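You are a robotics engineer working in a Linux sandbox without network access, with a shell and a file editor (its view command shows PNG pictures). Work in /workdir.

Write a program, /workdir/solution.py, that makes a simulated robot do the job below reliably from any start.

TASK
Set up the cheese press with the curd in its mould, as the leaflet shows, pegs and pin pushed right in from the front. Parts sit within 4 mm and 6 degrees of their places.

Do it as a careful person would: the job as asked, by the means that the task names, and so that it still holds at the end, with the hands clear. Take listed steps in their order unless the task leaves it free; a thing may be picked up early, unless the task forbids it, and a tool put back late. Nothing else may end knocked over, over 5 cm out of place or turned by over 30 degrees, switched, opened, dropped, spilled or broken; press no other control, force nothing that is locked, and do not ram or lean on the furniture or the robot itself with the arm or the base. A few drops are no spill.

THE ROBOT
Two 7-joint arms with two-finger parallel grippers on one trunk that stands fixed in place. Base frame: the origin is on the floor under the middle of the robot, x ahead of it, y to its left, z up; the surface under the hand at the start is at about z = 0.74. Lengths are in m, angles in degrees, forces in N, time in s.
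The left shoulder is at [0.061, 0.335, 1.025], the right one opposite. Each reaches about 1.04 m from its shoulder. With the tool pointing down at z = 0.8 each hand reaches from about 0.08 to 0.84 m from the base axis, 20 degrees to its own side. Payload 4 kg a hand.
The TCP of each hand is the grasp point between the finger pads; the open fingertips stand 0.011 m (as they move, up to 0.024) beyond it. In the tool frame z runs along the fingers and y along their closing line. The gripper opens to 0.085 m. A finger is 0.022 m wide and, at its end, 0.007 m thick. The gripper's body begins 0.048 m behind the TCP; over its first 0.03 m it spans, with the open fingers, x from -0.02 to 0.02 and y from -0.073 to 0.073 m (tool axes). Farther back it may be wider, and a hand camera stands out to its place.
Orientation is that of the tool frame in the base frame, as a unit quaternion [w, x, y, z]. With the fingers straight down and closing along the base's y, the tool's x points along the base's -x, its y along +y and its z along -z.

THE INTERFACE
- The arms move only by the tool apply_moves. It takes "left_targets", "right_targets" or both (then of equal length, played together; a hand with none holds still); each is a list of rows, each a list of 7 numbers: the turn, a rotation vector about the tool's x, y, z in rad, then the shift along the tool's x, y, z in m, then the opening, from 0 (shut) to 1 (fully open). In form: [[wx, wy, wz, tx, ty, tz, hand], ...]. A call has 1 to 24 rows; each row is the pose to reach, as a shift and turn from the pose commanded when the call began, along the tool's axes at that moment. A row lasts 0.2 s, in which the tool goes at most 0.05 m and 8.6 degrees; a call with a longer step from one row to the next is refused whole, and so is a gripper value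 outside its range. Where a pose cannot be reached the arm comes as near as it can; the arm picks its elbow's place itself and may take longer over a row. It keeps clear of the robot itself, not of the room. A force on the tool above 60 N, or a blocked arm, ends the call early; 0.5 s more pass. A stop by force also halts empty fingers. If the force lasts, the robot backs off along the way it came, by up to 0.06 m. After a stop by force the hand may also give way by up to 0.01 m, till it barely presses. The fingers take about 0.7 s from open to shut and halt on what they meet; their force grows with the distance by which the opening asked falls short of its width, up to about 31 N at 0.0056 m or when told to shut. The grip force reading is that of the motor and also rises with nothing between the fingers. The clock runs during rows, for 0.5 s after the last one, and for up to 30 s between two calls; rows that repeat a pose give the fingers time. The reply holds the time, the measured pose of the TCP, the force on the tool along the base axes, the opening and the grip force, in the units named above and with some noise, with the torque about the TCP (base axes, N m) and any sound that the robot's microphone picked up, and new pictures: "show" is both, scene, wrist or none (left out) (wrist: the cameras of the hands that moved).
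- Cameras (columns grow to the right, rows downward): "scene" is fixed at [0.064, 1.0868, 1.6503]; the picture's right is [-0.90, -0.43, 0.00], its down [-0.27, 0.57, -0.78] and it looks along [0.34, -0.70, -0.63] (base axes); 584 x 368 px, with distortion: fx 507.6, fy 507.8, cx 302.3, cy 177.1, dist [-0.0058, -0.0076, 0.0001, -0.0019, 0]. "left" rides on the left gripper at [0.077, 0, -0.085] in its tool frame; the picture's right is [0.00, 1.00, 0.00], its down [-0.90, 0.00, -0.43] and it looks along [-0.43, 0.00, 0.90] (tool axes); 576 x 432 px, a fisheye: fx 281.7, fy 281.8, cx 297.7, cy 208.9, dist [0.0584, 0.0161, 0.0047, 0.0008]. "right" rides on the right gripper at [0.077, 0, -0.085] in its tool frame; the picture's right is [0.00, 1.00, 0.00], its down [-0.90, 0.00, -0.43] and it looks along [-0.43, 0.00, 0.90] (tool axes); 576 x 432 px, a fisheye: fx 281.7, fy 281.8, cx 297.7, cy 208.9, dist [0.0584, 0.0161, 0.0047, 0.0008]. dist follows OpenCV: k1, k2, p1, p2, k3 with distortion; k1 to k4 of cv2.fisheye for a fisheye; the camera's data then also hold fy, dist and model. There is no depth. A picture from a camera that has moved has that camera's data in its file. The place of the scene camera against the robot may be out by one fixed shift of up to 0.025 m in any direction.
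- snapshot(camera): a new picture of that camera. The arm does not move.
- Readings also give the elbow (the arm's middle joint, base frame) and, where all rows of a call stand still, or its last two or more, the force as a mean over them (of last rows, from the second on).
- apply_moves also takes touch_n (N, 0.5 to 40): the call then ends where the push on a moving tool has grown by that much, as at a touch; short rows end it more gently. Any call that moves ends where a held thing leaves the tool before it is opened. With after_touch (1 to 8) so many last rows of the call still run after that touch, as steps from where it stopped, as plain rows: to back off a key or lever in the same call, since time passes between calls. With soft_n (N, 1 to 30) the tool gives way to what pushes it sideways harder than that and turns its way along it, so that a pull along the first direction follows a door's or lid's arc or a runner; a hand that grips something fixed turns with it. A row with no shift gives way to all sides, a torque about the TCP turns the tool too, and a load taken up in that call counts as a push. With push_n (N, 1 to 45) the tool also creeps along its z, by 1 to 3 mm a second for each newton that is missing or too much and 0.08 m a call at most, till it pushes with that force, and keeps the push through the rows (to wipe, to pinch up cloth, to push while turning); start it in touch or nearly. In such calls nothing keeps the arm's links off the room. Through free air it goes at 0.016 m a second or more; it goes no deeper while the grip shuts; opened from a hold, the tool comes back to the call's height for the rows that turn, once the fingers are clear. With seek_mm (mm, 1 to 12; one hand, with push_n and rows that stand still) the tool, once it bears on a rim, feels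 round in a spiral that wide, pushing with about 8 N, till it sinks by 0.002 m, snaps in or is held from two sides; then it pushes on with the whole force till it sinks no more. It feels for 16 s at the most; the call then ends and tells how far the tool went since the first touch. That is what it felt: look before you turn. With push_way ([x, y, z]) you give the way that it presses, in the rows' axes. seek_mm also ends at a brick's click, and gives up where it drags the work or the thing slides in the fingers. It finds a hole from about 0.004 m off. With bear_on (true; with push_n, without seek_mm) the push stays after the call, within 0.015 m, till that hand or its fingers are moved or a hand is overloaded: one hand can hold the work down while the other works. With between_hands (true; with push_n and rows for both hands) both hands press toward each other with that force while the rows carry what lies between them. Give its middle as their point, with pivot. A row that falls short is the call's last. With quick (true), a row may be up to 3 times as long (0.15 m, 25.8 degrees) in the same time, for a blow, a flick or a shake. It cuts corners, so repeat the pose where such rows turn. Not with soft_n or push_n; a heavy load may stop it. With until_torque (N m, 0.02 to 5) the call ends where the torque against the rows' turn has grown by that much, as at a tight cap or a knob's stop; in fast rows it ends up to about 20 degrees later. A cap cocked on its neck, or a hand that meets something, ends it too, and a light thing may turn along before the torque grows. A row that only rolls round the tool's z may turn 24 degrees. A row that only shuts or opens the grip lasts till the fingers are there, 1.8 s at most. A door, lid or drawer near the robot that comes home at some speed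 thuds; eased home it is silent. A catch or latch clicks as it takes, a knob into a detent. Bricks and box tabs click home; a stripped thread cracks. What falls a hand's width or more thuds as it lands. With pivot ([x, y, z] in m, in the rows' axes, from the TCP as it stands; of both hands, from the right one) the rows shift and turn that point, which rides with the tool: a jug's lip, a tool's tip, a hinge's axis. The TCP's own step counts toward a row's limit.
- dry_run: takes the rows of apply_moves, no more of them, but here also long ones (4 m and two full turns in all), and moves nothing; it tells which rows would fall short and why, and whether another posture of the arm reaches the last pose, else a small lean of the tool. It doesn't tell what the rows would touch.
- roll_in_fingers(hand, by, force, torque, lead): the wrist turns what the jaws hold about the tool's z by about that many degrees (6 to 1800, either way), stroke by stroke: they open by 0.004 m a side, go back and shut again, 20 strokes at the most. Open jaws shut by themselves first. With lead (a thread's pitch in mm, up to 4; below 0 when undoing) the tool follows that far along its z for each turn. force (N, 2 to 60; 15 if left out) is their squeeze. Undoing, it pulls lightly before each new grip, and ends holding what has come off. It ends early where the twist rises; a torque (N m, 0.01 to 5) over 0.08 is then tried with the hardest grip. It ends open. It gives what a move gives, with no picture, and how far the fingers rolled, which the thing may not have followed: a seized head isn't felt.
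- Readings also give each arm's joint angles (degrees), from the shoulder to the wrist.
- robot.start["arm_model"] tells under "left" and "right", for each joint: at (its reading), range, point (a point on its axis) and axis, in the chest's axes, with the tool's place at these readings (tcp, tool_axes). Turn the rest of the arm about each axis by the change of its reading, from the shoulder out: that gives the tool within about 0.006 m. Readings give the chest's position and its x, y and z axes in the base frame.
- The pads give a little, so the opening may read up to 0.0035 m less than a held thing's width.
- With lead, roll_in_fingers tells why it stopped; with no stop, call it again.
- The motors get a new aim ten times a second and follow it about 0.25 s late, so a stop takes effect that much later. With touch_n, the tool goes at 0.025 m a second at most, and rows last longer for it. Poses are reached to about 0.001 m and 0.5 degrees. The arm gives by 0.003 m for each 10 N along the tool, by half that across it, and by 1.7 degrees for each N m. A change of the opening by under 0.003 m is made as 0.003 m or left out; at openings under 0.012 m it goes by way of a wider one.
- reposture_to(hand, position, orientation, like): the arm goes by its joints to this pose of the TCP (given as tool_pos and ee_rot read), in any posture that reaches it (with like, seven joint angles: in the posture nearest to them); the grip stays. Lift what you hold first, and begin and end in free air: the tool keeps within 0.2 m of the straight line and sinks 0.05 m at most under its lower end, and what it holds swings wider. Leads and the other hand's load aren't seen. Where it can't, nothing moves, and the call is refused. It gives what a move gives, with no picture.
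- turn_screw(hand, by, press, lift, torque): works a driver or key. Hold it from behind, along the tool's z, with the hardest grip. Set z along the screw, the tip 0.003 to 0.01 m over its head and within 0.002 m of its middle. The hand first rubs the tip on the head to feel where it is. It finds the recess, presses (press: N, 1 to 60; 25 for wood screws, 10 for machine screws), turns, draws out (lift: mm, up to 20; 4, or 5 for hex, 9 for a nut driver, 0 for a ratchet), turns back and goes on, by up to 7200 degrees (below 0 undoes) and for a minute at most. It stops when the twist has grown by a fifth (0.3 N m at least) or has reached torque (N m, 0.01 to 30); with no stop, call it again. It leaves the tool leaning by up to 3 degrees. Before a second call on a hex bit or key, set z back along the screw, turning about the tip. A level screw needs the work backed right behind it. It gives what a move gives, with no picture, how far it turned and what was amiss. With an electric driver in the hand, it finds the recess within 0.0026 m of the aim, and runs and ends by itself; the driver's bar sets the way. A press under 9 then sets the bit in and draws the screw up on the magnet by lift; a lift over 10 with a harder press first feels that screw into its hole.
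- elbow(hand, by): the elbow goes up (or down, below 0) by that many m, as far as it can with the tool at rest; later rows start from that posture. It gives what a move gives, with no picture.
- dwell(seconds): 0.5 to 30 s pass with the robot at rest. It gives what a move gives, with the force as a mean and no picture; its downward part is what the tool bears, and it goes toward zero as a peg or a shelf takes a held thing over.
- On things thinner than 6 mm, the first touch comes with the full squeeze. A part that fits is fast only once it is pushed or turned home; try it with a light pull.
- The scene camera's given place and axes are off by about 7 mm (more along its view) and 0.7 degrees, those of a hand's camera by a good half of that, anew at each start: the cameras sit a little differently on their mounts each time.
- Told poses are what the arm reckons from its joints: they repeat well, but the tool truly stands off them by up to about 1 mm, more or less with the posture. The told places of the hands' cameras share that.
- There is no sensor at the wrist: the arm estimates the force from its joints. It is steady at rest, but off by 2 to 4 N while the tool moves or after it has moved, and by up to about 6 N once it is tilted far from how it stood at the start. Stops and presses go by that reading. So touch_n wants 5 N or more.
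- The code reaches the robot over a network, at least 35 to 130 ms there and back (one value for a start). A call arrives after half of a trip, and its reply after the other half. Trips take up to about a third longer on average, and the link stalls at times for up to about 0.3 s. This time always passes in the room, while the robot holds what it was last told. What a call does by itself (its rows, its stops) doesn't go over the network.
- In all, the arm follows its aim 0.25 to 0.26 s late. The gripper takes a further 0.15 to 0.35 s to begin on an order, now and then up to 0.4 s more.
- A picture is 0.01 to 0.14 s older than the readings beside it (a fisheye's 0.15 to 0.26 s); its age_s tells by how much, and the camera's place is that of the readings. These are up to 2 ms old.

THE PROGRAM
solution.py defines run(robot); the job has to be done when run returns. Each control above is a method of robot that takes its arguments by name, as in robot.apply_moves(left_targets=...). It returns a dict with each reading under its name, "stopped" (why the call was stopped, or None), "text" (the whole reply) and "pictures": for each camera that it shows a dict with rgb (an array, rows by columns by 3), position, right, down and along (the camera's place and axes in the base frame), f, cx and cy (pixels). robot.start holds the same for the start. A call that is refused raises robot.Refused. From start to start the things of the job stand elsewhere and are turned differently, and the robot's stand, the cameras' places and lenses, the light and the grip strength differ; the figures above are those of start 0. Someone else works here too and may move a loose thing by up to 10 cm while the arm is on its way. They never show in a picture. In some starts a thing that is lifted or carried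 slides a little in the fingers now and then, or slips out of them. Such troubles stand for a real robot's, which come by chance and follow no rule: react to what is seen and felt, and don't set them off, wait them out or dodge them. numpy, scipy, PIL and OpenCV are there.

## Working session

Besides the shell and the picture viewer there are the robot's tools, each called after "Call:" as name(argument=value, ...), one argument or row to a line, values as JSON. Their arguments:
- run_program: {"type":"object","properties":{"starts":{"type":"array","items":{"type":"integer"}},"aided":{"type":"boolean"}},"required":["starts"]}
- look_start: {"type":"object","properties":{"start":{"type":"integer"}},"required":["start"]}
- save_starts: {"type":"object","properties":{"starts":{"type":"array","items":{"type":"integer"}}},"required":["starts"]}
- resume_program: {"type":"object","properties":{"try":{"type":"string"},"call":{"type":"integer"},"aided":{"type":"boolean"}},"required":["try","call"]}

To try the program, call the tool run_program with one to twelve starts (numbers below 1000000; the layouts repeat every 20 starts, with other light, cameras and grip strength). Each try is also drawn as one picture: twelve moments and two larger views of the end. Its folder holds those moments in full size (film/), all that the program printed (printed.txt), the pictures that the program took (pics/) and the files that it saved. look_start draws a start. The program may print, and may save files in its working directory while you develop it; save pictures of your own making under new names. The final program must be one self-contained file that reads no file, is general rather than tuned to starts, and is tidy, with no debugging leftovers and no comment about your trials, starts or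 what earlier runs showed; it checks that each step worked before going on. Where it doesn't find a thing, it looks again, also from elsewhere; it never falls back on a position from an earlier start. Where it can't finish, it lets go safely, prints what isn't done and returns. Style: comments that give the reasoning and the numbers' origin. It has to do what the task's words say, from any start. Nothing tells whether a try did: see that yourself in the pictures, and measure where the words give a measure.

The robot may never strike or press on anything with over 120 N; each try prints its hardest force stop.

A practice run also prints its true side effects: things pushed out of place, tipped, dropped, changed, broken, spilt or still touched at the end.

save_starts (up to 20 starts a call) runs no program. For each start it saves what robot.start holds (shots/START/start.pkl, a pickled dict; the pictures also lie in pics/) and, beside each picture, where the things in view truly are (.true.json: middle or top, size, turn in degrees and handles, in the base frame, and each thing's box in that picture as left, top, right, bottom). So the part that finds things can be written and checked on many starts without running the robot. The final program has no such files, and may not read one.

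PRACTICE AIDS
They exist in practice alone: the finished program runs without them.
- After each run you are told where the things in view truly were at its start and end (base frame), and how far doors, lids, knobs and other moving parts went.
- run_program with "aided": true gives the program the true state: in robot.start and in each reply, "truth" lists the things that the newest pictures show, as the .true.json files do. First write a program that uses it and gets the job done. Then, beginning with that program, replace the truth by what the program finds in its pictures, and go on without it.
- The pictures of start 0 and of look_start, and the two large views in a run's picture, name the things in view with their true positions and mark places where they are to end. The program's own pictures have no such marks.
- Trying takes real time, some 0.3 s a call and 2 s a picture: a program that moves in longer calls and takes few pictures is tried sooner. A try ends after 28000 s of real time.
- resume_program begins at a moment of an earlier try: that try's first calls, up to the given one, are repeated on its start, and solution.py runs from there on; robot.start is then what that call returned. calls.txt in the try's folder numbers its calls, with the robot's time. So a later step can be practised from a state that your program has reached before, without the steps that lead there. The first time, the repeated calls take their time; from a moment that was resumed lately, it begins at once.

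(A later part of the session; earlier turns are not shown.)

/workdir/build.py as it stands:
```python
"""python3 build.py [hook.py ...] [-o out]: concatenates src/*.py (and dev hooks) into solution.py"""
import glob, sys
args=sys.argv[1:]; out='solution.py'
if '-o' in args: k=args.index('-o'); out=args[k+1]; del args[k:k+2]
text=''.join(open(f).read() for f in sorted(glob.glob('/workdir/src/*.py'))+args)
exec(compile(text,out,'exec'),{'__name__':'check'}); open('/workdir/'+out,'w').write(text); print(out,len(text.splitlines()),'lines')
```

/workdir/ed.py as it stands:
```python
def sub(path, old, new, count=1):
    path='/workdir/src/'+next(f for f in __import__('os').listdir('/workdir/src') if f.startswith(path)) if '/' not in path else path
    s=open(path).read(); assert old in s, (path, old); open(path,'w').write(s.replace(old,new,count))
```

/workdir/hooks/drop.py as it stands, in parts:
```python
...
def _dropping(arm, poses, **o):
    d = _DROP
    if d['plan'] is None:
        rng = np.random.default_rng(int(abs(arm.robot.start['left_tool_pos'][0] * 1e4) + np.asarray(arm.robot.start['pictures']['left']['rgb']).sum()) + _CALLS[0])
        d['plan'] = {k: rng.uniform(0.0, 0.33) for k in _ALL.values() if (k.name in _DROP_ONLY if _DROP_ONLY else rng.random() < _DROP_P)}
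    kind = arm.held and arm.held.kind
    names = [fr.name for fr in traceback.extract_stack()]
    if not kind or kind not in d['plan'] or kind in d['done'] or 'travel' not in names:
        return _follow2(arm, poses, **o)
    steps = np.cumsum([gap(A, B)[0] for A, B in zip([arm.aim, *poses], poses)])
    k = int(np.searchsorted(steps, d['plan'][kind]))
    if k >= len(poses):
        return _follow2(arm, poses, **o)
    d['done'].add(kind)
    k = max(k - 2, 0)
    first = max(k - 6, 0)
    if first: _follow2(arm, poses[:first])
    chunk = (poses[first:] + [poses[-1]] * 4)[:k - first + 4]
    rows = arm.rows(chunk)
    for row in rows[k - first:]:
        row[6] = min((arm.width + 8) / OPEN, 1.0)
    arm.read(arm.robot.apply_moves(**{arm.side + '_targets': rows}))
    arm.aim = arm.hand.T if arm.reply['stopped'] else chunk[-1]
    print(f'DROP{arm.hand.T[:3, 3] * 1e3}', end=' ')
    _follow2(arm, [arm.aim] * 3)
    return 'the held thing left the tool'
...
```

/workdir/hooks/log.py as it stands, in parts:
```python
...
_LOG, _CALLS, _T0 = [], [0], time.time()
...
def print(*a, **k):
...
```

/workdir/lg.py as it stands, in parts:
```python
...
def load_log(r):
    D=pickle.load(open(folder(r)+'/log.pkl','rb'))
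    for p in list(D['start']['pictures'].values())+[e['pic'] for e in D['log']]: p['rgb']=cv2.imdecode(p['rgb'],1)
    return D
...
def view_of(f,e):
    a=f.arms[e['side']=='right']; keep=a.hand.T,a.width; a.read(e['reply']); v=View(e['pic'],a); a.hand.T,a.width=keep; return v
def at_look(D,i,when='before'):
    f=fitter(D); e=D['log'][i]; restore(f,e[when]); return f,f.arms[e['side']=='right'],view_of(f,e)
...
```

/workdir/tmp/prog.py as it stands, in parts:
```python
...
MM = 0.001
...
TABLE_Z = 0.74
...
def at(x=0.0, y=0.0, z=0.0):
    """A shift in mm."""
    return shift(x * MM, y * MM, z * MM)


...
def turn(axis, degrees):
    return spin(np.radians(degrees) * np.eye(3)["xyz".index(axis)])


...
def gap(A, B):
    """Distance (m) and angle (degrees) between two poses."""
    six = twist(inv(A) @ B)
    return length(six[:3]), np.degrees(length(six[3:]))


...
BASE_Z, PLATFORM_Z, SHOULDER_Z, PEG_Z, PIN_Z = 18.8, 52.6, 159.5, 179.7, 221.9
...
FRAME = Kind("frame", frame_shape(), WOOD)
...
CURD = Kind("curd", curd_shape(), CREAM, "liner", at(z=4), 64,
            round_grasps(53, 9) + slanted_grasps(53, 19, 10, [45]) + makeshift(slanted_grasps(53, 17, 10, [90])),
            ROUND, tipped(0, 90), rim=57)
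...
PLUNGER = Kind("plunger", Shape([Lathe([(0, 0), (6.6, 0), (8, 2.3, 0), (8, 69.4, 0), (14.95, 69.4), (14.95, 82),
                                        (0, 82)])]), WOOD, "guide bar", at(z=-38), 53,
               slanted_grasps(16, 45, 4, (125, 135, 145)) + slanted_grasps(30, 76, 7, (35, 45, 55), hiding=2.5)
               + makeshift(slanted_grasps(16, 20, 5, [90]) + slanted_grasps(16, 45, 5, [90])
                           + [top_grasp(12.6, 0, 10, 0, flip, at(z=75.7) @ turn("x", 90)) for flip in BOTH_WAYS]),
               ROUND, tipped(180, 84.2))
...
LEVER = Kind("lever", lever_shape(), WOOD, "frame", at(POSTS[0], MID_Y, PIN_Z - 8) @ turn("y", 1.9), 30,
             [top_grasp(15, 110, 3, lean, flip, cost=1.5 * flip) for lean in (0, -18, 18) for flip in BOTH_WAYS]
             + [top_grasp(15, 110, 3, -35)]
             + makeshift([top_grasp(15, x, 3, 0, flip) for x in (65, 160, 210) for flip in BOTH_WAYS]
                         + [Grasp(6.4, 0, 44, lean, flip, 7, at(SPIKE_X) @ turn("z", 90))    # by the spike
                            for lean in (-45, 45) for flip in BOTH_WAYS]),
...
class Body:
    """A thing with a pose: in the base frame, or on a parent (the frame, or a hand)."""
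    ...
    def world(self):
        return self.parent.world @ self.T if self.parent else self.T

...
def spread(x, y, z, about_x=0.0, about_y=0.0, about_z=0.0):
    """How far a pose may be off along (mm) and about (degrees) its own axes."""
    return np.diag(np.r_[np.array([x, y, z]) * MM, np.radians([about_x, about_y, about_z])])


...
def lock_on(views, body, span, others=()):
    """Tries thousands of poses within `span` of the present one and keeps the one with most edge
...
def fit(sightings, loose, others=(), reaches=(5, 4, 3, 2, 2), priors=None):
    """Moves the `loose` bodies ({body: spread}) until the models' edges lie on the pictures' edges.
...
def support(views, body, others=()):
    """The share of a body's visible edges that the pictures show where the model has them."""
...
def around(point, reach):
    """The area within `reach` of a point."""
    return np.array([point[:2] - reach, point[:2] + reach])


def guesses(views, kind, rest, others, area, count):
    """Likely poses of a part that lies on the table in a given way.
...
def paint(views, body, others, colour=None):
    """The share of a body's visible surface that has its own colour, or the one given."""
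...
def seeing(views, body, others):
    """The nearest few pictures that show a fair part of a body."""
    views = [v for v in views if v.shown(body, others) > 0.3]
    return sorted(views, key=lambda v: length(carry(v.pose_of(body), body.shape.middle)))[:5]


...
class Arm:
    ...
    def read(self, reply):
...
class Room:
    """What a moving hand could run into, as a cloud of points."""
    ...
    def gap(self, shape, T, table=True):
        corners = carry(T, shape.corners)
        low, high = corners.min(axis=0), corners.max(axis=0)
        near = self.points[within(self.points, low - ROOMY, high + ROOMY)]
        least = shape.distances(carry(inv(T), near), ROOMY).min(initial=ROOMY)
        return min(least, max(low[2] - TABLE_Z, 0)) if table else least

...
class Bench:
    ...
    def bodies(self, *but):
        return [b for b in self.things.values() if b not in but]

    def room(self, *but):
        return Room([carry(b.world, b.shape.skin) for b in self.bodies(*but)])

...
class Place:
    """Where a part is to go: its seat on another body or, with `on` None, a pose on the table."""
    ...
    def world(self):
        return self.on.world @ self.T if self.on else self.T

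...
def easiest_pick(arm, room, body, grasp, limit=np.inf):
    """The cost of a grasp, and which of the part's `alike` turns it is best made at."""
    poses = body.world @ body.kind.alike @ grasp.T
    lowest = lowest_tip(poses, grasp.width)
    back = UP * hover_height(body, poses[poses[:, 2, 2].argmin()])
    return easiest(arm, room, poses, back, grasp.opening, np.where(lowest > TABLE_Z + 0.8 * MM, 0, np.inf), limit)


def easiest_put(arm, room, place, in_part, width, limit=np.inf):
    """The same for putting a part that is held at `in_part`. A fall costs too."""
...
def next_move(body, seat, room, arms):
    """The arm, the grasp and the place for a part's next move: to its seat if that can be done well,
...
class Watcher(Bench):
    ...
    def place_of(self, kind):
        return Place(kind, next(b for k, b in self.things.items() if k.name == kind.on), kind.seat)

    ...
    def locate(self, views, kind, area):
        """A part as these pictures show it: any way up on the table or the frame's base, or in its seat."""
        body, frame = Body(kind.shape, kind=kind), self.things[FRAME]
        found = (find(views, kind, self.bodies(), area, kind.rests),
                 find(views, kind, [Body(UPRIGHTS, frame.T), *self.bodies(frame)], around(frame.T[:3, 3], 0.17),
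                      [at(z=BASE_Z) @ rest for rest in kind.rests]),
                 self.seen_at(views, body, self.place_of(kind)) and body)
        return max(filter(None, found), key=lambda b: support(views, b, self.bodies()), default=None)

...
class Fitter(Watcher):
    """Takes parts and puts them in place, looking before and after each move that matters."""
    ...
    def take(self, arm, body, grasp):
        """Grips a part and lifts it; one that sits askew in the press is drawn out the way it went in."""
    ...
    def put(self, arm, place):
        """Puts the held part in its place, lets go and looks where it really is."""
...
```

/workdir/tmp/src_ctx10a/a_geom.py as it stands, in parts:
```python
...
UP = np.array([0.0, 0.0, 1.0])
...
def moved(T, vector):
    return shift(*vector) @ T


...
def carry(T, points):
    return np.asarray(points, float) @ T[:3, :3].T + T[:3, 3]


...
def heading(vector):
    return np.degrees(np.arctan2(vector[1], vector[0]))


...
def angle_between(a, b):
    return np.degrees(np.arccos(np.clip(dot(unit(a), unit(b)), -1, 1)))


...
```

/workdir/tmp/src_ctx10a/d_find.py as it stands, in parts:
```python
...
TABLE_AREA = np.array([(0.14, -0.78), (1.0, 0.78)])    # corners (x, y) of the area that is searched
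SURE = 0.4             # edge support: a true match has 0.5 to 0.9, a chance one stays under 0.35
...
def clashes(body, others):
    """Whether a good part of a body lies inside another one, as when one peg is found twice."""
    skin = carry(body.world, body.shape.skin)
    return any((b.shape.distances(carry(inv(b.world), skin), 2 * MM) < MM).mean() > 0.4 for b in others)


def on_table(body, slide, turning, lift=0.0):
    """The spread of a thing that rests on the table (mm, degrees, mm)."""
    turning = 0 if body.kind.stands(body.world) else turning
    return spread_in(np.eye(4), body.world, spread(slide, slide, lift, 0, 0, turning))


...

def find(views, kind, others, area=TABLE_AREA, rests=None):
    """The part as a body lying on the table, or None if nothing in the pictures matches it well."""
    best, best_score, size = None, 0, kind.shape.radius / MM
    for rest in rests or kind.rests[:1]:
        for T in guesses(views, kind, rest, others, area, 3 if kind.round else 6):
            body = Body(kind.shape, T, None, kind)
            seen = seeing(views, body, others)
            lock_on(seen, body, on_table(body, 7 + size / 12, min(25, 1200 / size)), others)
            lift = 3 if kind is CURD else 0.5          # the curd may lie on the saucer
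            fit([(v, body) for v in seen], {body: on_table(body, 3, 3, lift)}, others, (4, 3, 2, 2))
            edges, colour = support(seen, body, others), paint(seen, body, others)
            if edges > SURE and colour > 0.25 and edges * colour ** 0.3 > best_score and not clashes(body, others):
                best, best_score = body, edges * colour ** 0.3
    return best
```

View /workdir/tmp/a.png

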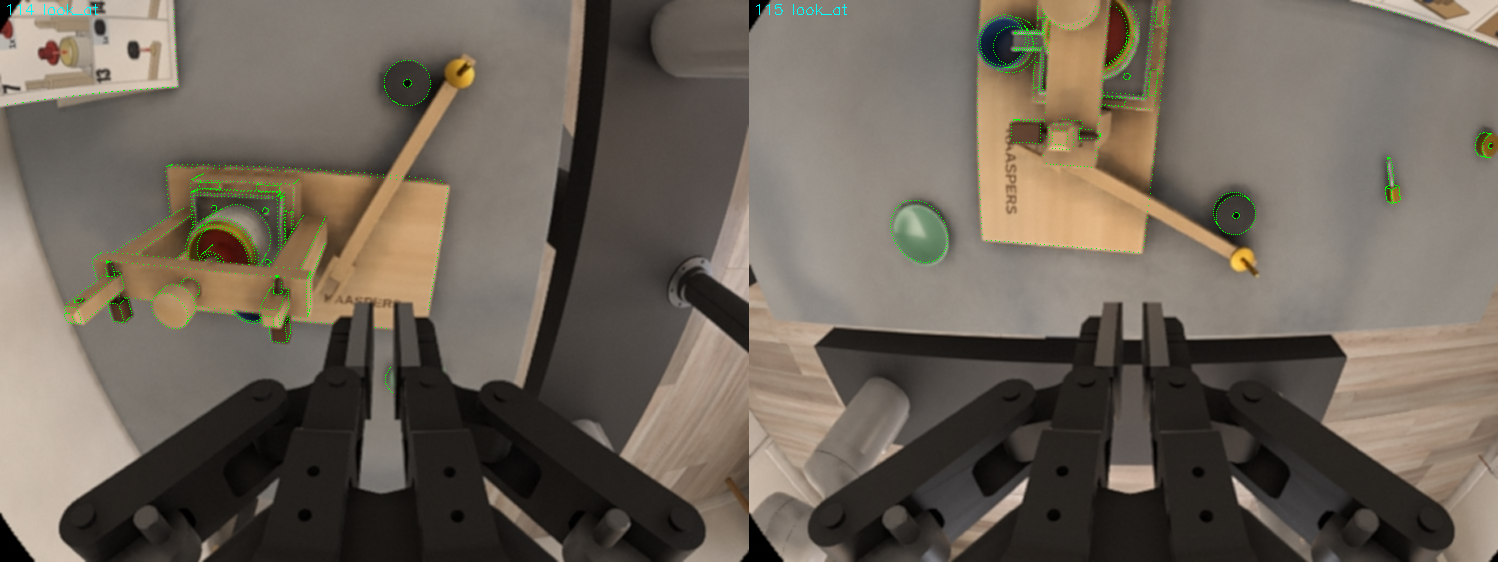

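```bash
cd /workdir && export OMP_NUM_THREADS=1 OPENBLAS_NUM_THREADS=1 PYTHONPATH=$PYTHONPATH:/workdir:/workdir/tmp && cat > tmp/t30.py <<'E'
from lg import *
D=load_log('050_start93'); f,a,v=at_look(D,115); views=[view_of(f,D['log'][i]) for i in (114,115)]
kind=LEVER; others=f.bodies(); area=around(f.last_seen*0+[0.42,-0.12,0],0.2)
for rest in kind.rests[:1]:
  for T in guesses(views,kind,rest,others,area,6):
    body=Body(kind.shape,T,None,kind); m0=carry(T,kind.shape.middle); t0=time.time()
    seen=seeing(views,body,others)
    body.T=moved(T,UP*0.009)
    for span in (spread(60,10,12,0,0,6), spread(30,4,10,8,8,3)):
        # about the middle
        lock_on(seen,body,span,others)
    fit([(v,body) for v in seen],{body:spread(5,3,5,3,3,3)},others,(6,4,3,2,2))
    print(m0[:2].round(3),round(heading(T[:3,0])),'->',carry(body.T,kind.shape.middle).round(3),round(heading(body.T[:3,0])),round(angle_between(body.T[:3,2],UP),1),round(support(seen,body,others),2),round(paint(seen,body,others),2),round(time.time()-t0,1))
E
python3 tmp/t30.py; grep -n "def untwist" -A8 src/a_geom.py; grep -n "class Shape" -A40 src/a_geom.py | head -80
```

```text
[ 0.332 -0.264] 60 -> [ 0.385 -0.171  0.767] 62 9.7 0.23 0.41 0.1
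[ 0.421 -0.108] -120 -> [ 0.408 -0.14   0.79 ] -121 9.8 0.71 0.66 0.1
[ 0.339 -0.249] -120 -> [ 0.378 -0.181  0.752] -121 11.3 0.19 0.4 0.1
[ 0.406 -0.134] 60 -> [ 0.411 -0.131  0.786] 60 2.8 0.46 0.66 0.1
[ 0.335 -0.268] -115 -> [ 0.34  -0.263  0.794] -118 12.1 0.28 0.32 0.1
[ 0.391 -0.16 ] 60 -> [ 0.411 -0.133  0.788] 60 4.3 0.46 0.72 0.1
59:def untwist(six):
60-    return shift(*six[:3]) @ spin(six[3:])
61-
62-
63-def gap(A, B):
64-    """Distance (m) and angle (degrees) between two poses."""
65-    six = twist(inv(A) @ B)
66-    return length(six[:3]), np.degrees(length(six[3:]))
67-
233:class Shape:
234-    """Solids, plus edges that are only drawn on their faces."""
235-
236-    def __init__(self, solids, marks=()):
237-        self.solids, self.marks = solids, list(marks)
238-        self.corners = np.vstack([s.corners for s in solids])
239-        self.lo, self.hi = self.corners.min(axis=0), self.corners.max(axis=0)
240-        self.middle = (self.lo + self.hi) / 2
241-        self.radius = length(self.corners - self.middle).max() + MM
242-
243-    @cached_property
244-    def skin(self):
245-        return np.vstack([s.skin(max(4 * MM, self.radius / 45)) for s in self.solids])
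246-
247-    def outline(self, eye):
248-        return joined([s.outline(eye) for s in self.solids] + self.marks)
249-
250-    def hit(self, eye, rays):
251-        near = length(self.middle - eye) ** 2 - (unit(rays) @ (self.middle - eye)) ** 2 < self.radius ** 2
252-        share = np.full(len(rays), np.inf)
253-        if near.any():
254-            rays = rays[near]
255-            share[near] = np.min([s.hit(eye, rays) for s in self.solids], axis=0)
256-        return share
257-
258-    def hides(self, eye, points):
259-        rays = points - eye
260-        return self.hit(eye, rays) < 1 - 0.6 * MM / length(rays)
261-
262-    def distances(self, points, limit):
263-        """The distance of each point from the shape, up to `limit`."""
264-        near, result = within(points, self.lo - limit, self.hi + limit), np.full(len(points), limit)
265-        if near.any():
266-            result[near] = np.min([s.distance(points[near]) for s in self.solids], axis=0).clip(0, limit)
267-        return result
```

```bash
cd /workdir && export OMP_NUM_THREADS=1 OPENBLAS_NUM_THREADS=1 PYTHONPATH=$PYTHONPATH:/workdir:/workdir/tmp && cat hooks/log.py hooks/few.py && cat > tmp/t30.py <<'E'
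from lg import *
D=load_log('050_start93'); f,a,v=at_look(D,115)
kind=LEVER; others=f.bodies(); area=around(f.last_seen*0+[0.42,-0.12,0],0.2); size=kind.shape.radius/MM
for ids in ((114,115),(126,127),(136,137),(114,115,116,117),(118,119,120,121)):
 views=[view_of(f,D['log'][i]) for i in ids]; print(ids)
 for rest in kind.rests[:1]:
  for T in guesses(views,kind,rest,others,area,6):
    body=Body(kind.shape,T,None,kind); m0=carry(T,kind.shape.middle); t0=time.time()
    seen=seeing(views,body,others); out=[]
    if abs(heading(T[:3,0])+120)>20: continue
    for mode in range(3):
      body.T=moved(T,UP*0.012)
      tilt=min(30,1200/size)
      for span in [[spread(size/4,8,15,tilt,tilt,5)],[spread(size/3,8,15,0,0,5),spread(size/5,4,12,tilt,tilt,3)],[spread(size/4,8,15,tilt,tilt,5)]*2][mode]:
        lock_on(seen,body,span,others)
      fit([(v,body) for v in seen],{body:spread(5,3,5,3,3,3)},others,(6,4,3,2,2))
      out.append(round(support(seen,body,others),2))
    print('  ',m0[:2].round(3),round(heading(T[:3,0])),np.array(out))
E
python3 tmp/t30.py
```

```text
# ======================= development hook: logging and checkpoints
import pickle, time, traceback, base64, zlib
np.set_printoptions(precision=1, suppress=True, linewidth=200)
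_ALL = {k.name: k for k in [FRAME, SAUCER, LEAFLET] + STEPS}
_LOG, _CALLS, _T0 = [], [0], time.time()
import builtins
_STORY = []
def print(*a, **k):
    if 'file' in k: return builtins.print(*a, **k)
    text = ' '.join(map(str, a))
    with open('story.txt', 'a' if _STORY else 'w') as f: f.write(text + k.get('end', '\n'))
    _STORY.append(1)
    if not text.lstrip().startswith(('in:', 'seen', 'L', 'hold', 'BACK', '[', 'l', 'r', 'Trying again: the left arm was', 'Trying again: the right arm was', 'SEARCH')) or 'end call' in text or text.startswith('Looking'):
        builtins.print(text.replace('Trying again: ', '').replace(' has slipped out of the fingers', ' slipped'), end=' ')


def _state(f):
    def pname(p):
        return None if p is None else p.kind.name if p.kind else next(a.side for a in f.arms if a.hand is p)
    return dict(things={k.name: (b.T.copy(), pname(b.parent)) for k, b in f.things.items()},
                arms={a.side: dict(mount=a.mount.T.copy(), hand=a.hand.T.copy(), aim=a.aim.copy(), opening=a.opening,
                                   width=a.width, hold=a.hold, held=a.held and a.held.kind.name,
                                   grasp=a.grasp and dict(a.grasp.__dict__)) for a in f.arms})


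def _restore(f, s):
    f.things = {_ALL[n]: Body(_ALL[n].shape, T, None, _ALL[n]) for n, (T, p) in s['things'].items()}
    hands = {a.side: a.hand for a in f.arms}
    for n, (T, p) in s['things'].items():
        f.things[_ALL[n]].parent = hands.get(p) or (f.things[_ALL[p]] if p else None)
    for a in f.arms:
        d = s['arms'][a.side]
        a.mount.T, a.hand.T, a.aim, a.opening, a.width = d['mount'], d['hand'], d['aim'], d['opening'], d['width']
        a.hold = d.get('hold')
        a.held = d['held'] and f.things[_ALL[d['held']]]
        if d['grasp']:
            a.grasp = Grasp.__new__(Grasp); a.grasp.__dict__.update(d['grasp'])


class _Robot:
    def __init__(self, robot, start):
        self._r, self.start, self.Refused = robot, start, robot.Refused
        self.trace = open('trace.txt', 'w')

    def __getattr__(self, name):
        def call(**kw):
            _CALLS[0] += 1
            r = getattr(self._r, name)(**kw)
            side = 'left' if 'left_targets' in kw else 'right' if 'right_targets' in kw else kw.get('hand')
            if name == 'dry_run':
                if 'fall short' in r['text']:
                    print(_CALLS[0], 'dry', r['text'][:300], file=self.trace)
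            elif side:
                rows = kw.get(side + '_targets', [[0] * 7])
                who = '<'.join(fr.name for fr in traceback.extract_stack()[-3:-7:-1])
                print(_CALLS[0], f"t={r['time_s']:.0f}", side[0], who, len(rows), np.array(rows[-1][3:6]) * 1e3,
                      {k: v for k, v in kw.items() if 'targets' not in k} or '', 'pos', np.array(r[side + '_tool_pos']) * 1e3, 'F', r[side + '_force'],
                      'w', round(r[side + '_grip_width'] * 1e3, 1), 'g', r[side + '_grasp_force'], r['stopped'] or '',
                      [l for l in r['text'].splitlines() if 'sound' in l.lower() or 'hear' in l.lower()] or '', file=self.trace, flush=True)
            return r
        return call


_FITTER = []
_init, _armlook = Fitter.__init__, Arm.look


def _finit(self, robot):
    _init(self, robot); _FITTER.append(self)


def _look(arm):
    f = _FITTER[0]
    if _LOG and 'after' not in _LOG[-1]:
        _LOG[-1]['after'] = _state(f)
    view = _armlook(arm)
    pic = dict(arm.reply['pictures'][arm.side]); pic['rgb'] = cv2.imencode('.png', np.asarray(pic['rgb']))[1]
    _LOG.append(dict(call=_CALLS[0], side=arm.side, pic=pic, before=_state(f), who='<'.join(fr.name for fr in traceback.extract_stack()[-2:-6:-1] if fr.name != 'look'),
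                     step=_STEP[0], reply={k: v for k, v in arm.reply.items() if k != 'pictures'}))
    return view


_follow = Arm.follow


def _afollow(arm, poses, **o):
    if _LOG and 'after' not in _LOG[-1]:
        _LOG[-1]['after'] = _state(_FITTER[0])
    r = _follow(arm, poses, **o)
    if r and 'fell short' in r and 'lift_off' not in [fr.name for fr in traceback.extract_stack()]:
        print('SHORT', arm.reply['text'][:420], '...', arm.reply[arm.side + '_joint angles'], poses[-1][:3, 3] * 1e3)
    return r


_unwind = Arm.unwind
def _dunwind(arm):
    j = arm.reply[arm.side + '_joint angles']
    _unwind(arm)
    if _STEP[0] != 'survey': print(f"UNWIND{arm.side[0]}{np.round(j[:3])}>{np.round(arm.reply[arm.side + '_joint angles'][:3])}", end=' ')
Arm.unwind = _dunwind
_STEP, _MARKS, _fit_part = ['survey'], {}, Fitter.fit_part


def _fit(self, kind, *a):
    _STEP[0] = kind.name
    _MARKS.setdefault(kind.name, (_CALLS[0], _state(self)))
    print(f'\n[{kind.name} c{_CALLS[0]} L{len(_LOG)}]', end=' ')
    return _fit_part(self, kind, *a)


def _six(T):
    return '(' + ' '.join(f'{v:.1f}' for v in twist(T) * [1e3, 1e3, 1e3, 57.3, 57.3, 57.3]).replace('-0.0', '0').replace('0.0', '0') + ')'


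_take, _hold, _seen, _insert = Fitter.take, Watcher.check_hold, Watcher.seen_at, Fitter.slide_in


def _dtake(self, arm, body, grasp):
    print(f'{arm.side[0]}{body.kind.grasps.index(grasp)}', end=' ')
    return _take(self, arm, body, grasp)


def _dhold(self, arm, view, hidden=False):
    body, before = arm.held, arm.hold
    try:
        _hold(self, arm, view, hidden)
    finally:
        s = support([view], body, self.bodies(body))
        c = np.array([0, 0, 0.012]); D = body.T @ inv(before); D[:3, 3] = carry(D, c) - c
        if arm.hold is not before or s < 0.45 or length(D[:3, 3]) > 0.001:
            print(f"L{len(_LOG) - 1}{'SLID' if arm.hold is not before else 'hold'}{_six(D)}{s:.2f}", end=' ')


def _dseen(self, views, body, place):
    ok = _seen(self, views, body, place)
    o = self.bodies(body)
    if not ok and 'locate' in [fr.name for fr in traceback.extract_stack()]: return ok
    print(f"seen{'' if ok else '-NOT'}{_six(inv(place.T) @ body.T)}{support(views, body, o):.2f}/{paint(views, body, o):.2f}", end=' ')
    return ok


def _dinsert(self, arm, place, nudge):
    ok = _insert(self, arm, place, nudge)
    print(f"in{'' if ok else '-NOT'}:{(place.tool(arm.held, 0) - arm.hand.T)[:3, 3] @ place.way * 1e3:.1f}", end=' ')
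    return ok


_push_in = Fitter.push_in
def _dpush(self, arm, place, aside):
    f = self.things[FRAME]; T0 = f.T; h = self.other(arm)
    ok = _push_in(self, arm, place, aside)
    print(f"hold{carry(inv(f.T), h.hand.T[:3, 3])[:2] * 1e3}{angle_between(h.hand.T[:3, 2], -UP):.0f}deg F{h.force} push{'' if ok else '-NOT'}:{place.short(arm.held) * 1e3:.1f} frame{_six(inv(T0) @ f.T)}", end=' ')
    return ok


_cp = Watcher.check_push
def _dcp(self, arm, view):
    b = _cp(self, arm, view)
    if b: print(f'BACK{b * 1e3:.0f}', end=' ')
    return b
Watcher.check_push = _dcp
_search = Watcher.search
def _dsearch(self, kind):
    print(f'SEARCH@L{len(_LOG)}', end=' '); _search(self, kind); b = self.things[kind]
    print(f'found{carry(b.world, b.shape.middle) * 1e3}tilt{angle_between(b.world[:3, 2], UP):.0f}', end=' ')
Watcher.search = _dsearch
Fitter.take, Watcher.check_hold, Watcher.seen_at, Fitter.slide_in, Fitter.push_in = _dtake, _dhold, _dseen, _dinsert, _dpush
Fitter.__init__, Arm.look, Arm.follow, Fitter.fit_part = _finit, _look, _afollow, _fit
_run = run
RESUME = None


def run(robot):
    start = dict(robot.start)
    if RESUME:
        first, _CALLS[0], name, state, last = min(pickle.loads(zlib.decompress(base64.b64decode(RESUME))),
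            key=lambda e: sum(length(e[3]['arms'][s]['hand'][:3, 3] - start[s + '_tool_pos']) for s in HANDS))
        if last:
            del STEPS[1 + next(i for i, k in enumerate(STEPS) if k.name.startswith(last)):]
        start = {**first, **start, 'pictures': {s: dict(p, rgb=np.zeros((432, 576, 3), np.uint8)) for s, p in first['pictures'].items()}}
        Fitter.survey = lambda self: _restore(self, state)
        del STEPS[:[k.name for k in STEPS].index(name)]
    try:
        _run(_Robot(robot, start))
    except SystemExit:
        pass
    except Exception:
        print(" < ".join(f"{f.name}:{f.lineno}" for f in traceback.extract_tb(__import__("sys").exc_info()[2])[::-1]))
        print(traceback.format_exc().splitlines()[-1])
    finally:
        if _LOG and 'after' not in _LOG[-1]:
            _LOG[-1]['after'] = _state(_FITTER[0])
        start['pictures'] = {s: dict(p, rgb=cv2.imencode('.png', np.asarray(p['rgb']))[1]) for s, p in start['pictures'].items() if s != 'scene'}
        pickle.dump(dict(start=start, log=_LOG, marks=_MARKS, end=_state(_FITTER[0])), open('log.pkl', 'wb'))
        print(f'\n[end call {_CALLS[0]} {time.time() - _T0:.0f}s]')

_advance, _N = Fitter.advance, {}
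def _few(self, kind):
    _N[kind] = _N.get(kind, 0) + 1
    if _N[kind] > 8:
        raise SystemExit
    return _advance(self, kind)
Fitter.advance = _few
(114, 115)
   [ 0.421 -0.108] -120 [0.7  0.71 0.71]
   [ 0.339 -0.249] -120 [0.31 0.32 0.23]
   [ 0.335 -0.268] -115 [0.31 0.18 0.36]
(126, 127)
   [ 0.421 -0.108] -120 [0.58 0.59 0.6 ]
   [ 0.339 -0.249] -120 [0.41 0.42 0.43]
   [ 0.332 -0.272] -115 [0.3  0.37 0.36]
   [ 0.391 -0.16 ] -120 [0.56 0.54 0.59]
(136, 137)
   [ 0.421 -0.108] -120 [0.72 0.72 0.72]
   [ 0.339 -0.249] -120 [0.36 0.21 0.25]
   [ 0.335 -0.268] -115 [0.32 0.24 0.19]
(114, 115, 116, 117)
   [ 0.421 -0.108] -120 [0.66 0.61 0.72]
   [ 0.339 -0.249] -120 [0.27 0.27 0.23]
   [ 0.339 -0.275] -110 [0.21 0.26 0.28]
(118, 119, 120, 121)
   [ 0.332 -0.268] -115 [0.21 0.26 0.25]
   [ 0.335 -0.249] -120 [0.23 0.28 0.27]
   [ 0.417 -0.108] -120 [0.69 0.65 0.7 ]
```

```bash
cd /workdir && export OMP_NUM_THREADS=1 OPENBLAS_NUM_THREADS=1 PYTHONPATH=$PYTHONPATH:/workdir:/workdir/tmp && python3 - <<'E'
s=open('src/d_find.py').read()
i=s.index('def find(')
s=s[:i]+'''def find(views, kind, others, area=TABLE_AREA, rests=None, leaning=False):
    """The part as a body lying on the table, or None if nothing in the pictures matches it well.
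    With `leaning` it may also be propped up on something; that takes a clearly better match."""
    best, best_score, size = None, 0, kind.shape.radius / MM
    sway, lift = min(25, 1200 / size), 3 if kind is CURD else 0.5      # the curd may lie on the saucer
    for rest in rests or kind.rests[:1]:
        for T, propped in itertools.product(guesses(views, kind, rest, others, area, 3 if kind.round else 6),
                                            range(1 + leaning)):
            body = Body(kind.shape, moved(T, UP * 12 * MM * propped), None, kind)
            span, doubt = on_table(body, 7 + size / 12, sway), on_table(body, 3, 3, lift)
            if propped:
                span, doubt = spread(size / 4, 8, 15, sway, sway, 0 if kind.round else 8), spread(*[3] * 6)
            seen = seeing(views, body, others)
            lock_on(seen, body, span, others)
            fit([(v, body) for v in seen], {body: doubt}, others, (4, 3, 2, 2))
            edges, colour = support(seen, body, others) - 0.12 * propped, paint(seen, body, others)
            if edges > SURE and colour > 0.25 and edges * colour ** 0.3 > best_score and not clashes(body, others):
                best, best_score = body, edges * colour ** 0.3
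    return best
'''
open('src/d_find.py','w').write(s)
from ed import sub
sub('h','find(views, kind, self.bodies(), area, kind.rests),','find(views, kind, self.bodies(), area, kind.rests, leaning=True),')
E
cat > hooks/prop.py <<'E'

# dev only: lays parts across the edge of the frame's base, to practise the recovery
_PROP_ONLY, _PROP_P, _PROPPED = None, 0.45, {}
_adv3 = Fitter.advance
def _propping(self, kind):
    if 'rng' not in _PROPPED:
        _PROPPED['rng'] = np.random.default_rng(int(abs(self.arms[0].robot.start['left_tool_pos'][0] * 1e4)) + _CALLS[0])
    rng = _PROPPED['rng']
    if kind not in _PROPPED and kind in self.things and not self.things[kind].parent:
        _PROPPED[kind] = 1
        if (kind.name in _PROP_ONLY if _PROP_ONLY else rng.random() < _PROP_P):
            body, frame = self.things[kind], self.things[FRAME]; room = self.room(body)
            upper = Room([room.points[room.points[:, 2] > TABLE_Z + (BASE_Z + 2) * MM]])
            rest = kind.rests[kind is PLUNGER]; c = moved(rest, carry(rest, kind.shape.middle) * (-1, -1, 0))
            for _ in range(300):
                x, y = rng.uniform(-165, 165), rng.uniform(-97, 97); d = rng.uniform(0.1, 0.5) * kind.shape.radius / MM
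                x, y = (165 + d, y) if rng.random() < 0.4 else (x, (97 + d) * rng.choice((-1, 1)))
                T = frame.T @ at(x, y, BASE_Z + 6) @ turn('z', rng.uniform(0, 360)) @ c
                if upper.gap(kind.shape, T, table=False) < 0.012 or carry(T, kind.shape.corners)[:, 0].min() < 0.25: continue
                place = Place(kind, None, T); place.push = 0
                opts = [(easiest_put(a, room, place, g.T, g.width)[0] + easiest_pick(a, room, body, g)[0] + g.cost, i, a, g) for a in self.arms for i, g in enumerate(kind.grasps) if g.cost < 10]
                cost, _, arm, grasp = min(opts, key=lambda o: o[0])
                if cost < 12:
                    print(f'PROP-{kind.name}{carry(T, kind.shape.middle) * 1e3}', end=' ')
                    self.take(arm, body, grasp); self.put(arm, place); return
    return _adv3(self, kind)
Fitter.advance = _propping
E
cat > tmp/t31.py <<'E'
from lg import *
D=load_log('050_start93'); f,a,v=at_look(D,115); views=[view_of(f,D['log'][i]) for i in (114,115)]
t0=time.time(); b=f.locate(views,LEVER,around(np.array([0.42,-0.12,0]),0.2)); print(carry(b.world,b.shape.middle),time.time()-t0)
f.things[LEVER]=b
print(next_move(b,f.place_of(LEVER),f.room(b),f.arms))
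E
python3 tmp/t31.py && python3 build.py hooks/log.py hooks/few.py hooks/drop.py
```

```text
[ 0.4073 -0.1386  0.7851] 5.288369655609131
(<prog.Arm object at 0x7f7a1301a850>, <prog.Grasp object at 0x7f7a12d5c280>, <prog.Place object at 0x7f7a13020e60>)
solution.py 2190 lines
```

```bash
cd /workdir && export OMP_NUM_THREADS=1 OPENBLAS_NUM_THREADS=1 PYTHONPATH=$PYTHONPATH:/workdir:/workdir/tmp && python3 - <<'E'
from ed import sub
sub('d','''{body: doubt}, others, (4, 3, 2, 2))
            edges, colour''','''{body: doubt}, others, (6, 5, 4) * propped + (4, 3, 2, 2))
            edges, colour''')
sub('d','spread(*[3] * 6)','spread(*[5] * 6)')
E
cat > tmp/t31.py <<'E'
from lg import *
D=load_log('050_start93'); f,a,v=at_look(D,115)
for ids in ((114,115),(126,127),(136,137),(118,119,120,121)):
    views=[view_of(f,D['log'][i]) for i in ids]
    t0=time.time(); b=f.locate(views,LEVER,around(np.array([0.42,-0.12,0]),0.2)); print(carry(b.world,b.shape.middle),b.world[2,:3],support(views,b,f.bodies()),time.time()-t0)
E
python3 tmp/t31.py && python3 build.py hooks/log.py hooks/few.py hooks/drop.py
```

```text
[ 0.408  -0.1398  0.7903] [-0.1103 -0.097   0.9892] 0.7220221029326872 5.552622079849243
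[ 0.4075 -0.1401  0.7905] [-0.1206 -0.0872  0.9889] 0.657487501048351 5.196469783782959
[ 0.4082 -0.1403  0.7902] [-0.1163 -0.1311  0.9845] 0.7256367065856201 5.229551553726196
[ 0.4068 -0.139   0.7864] [-0.0901 -0.1351  0.9867] 0.6961510607412006 7.0155487060546875
solution.py 2190 lines
```

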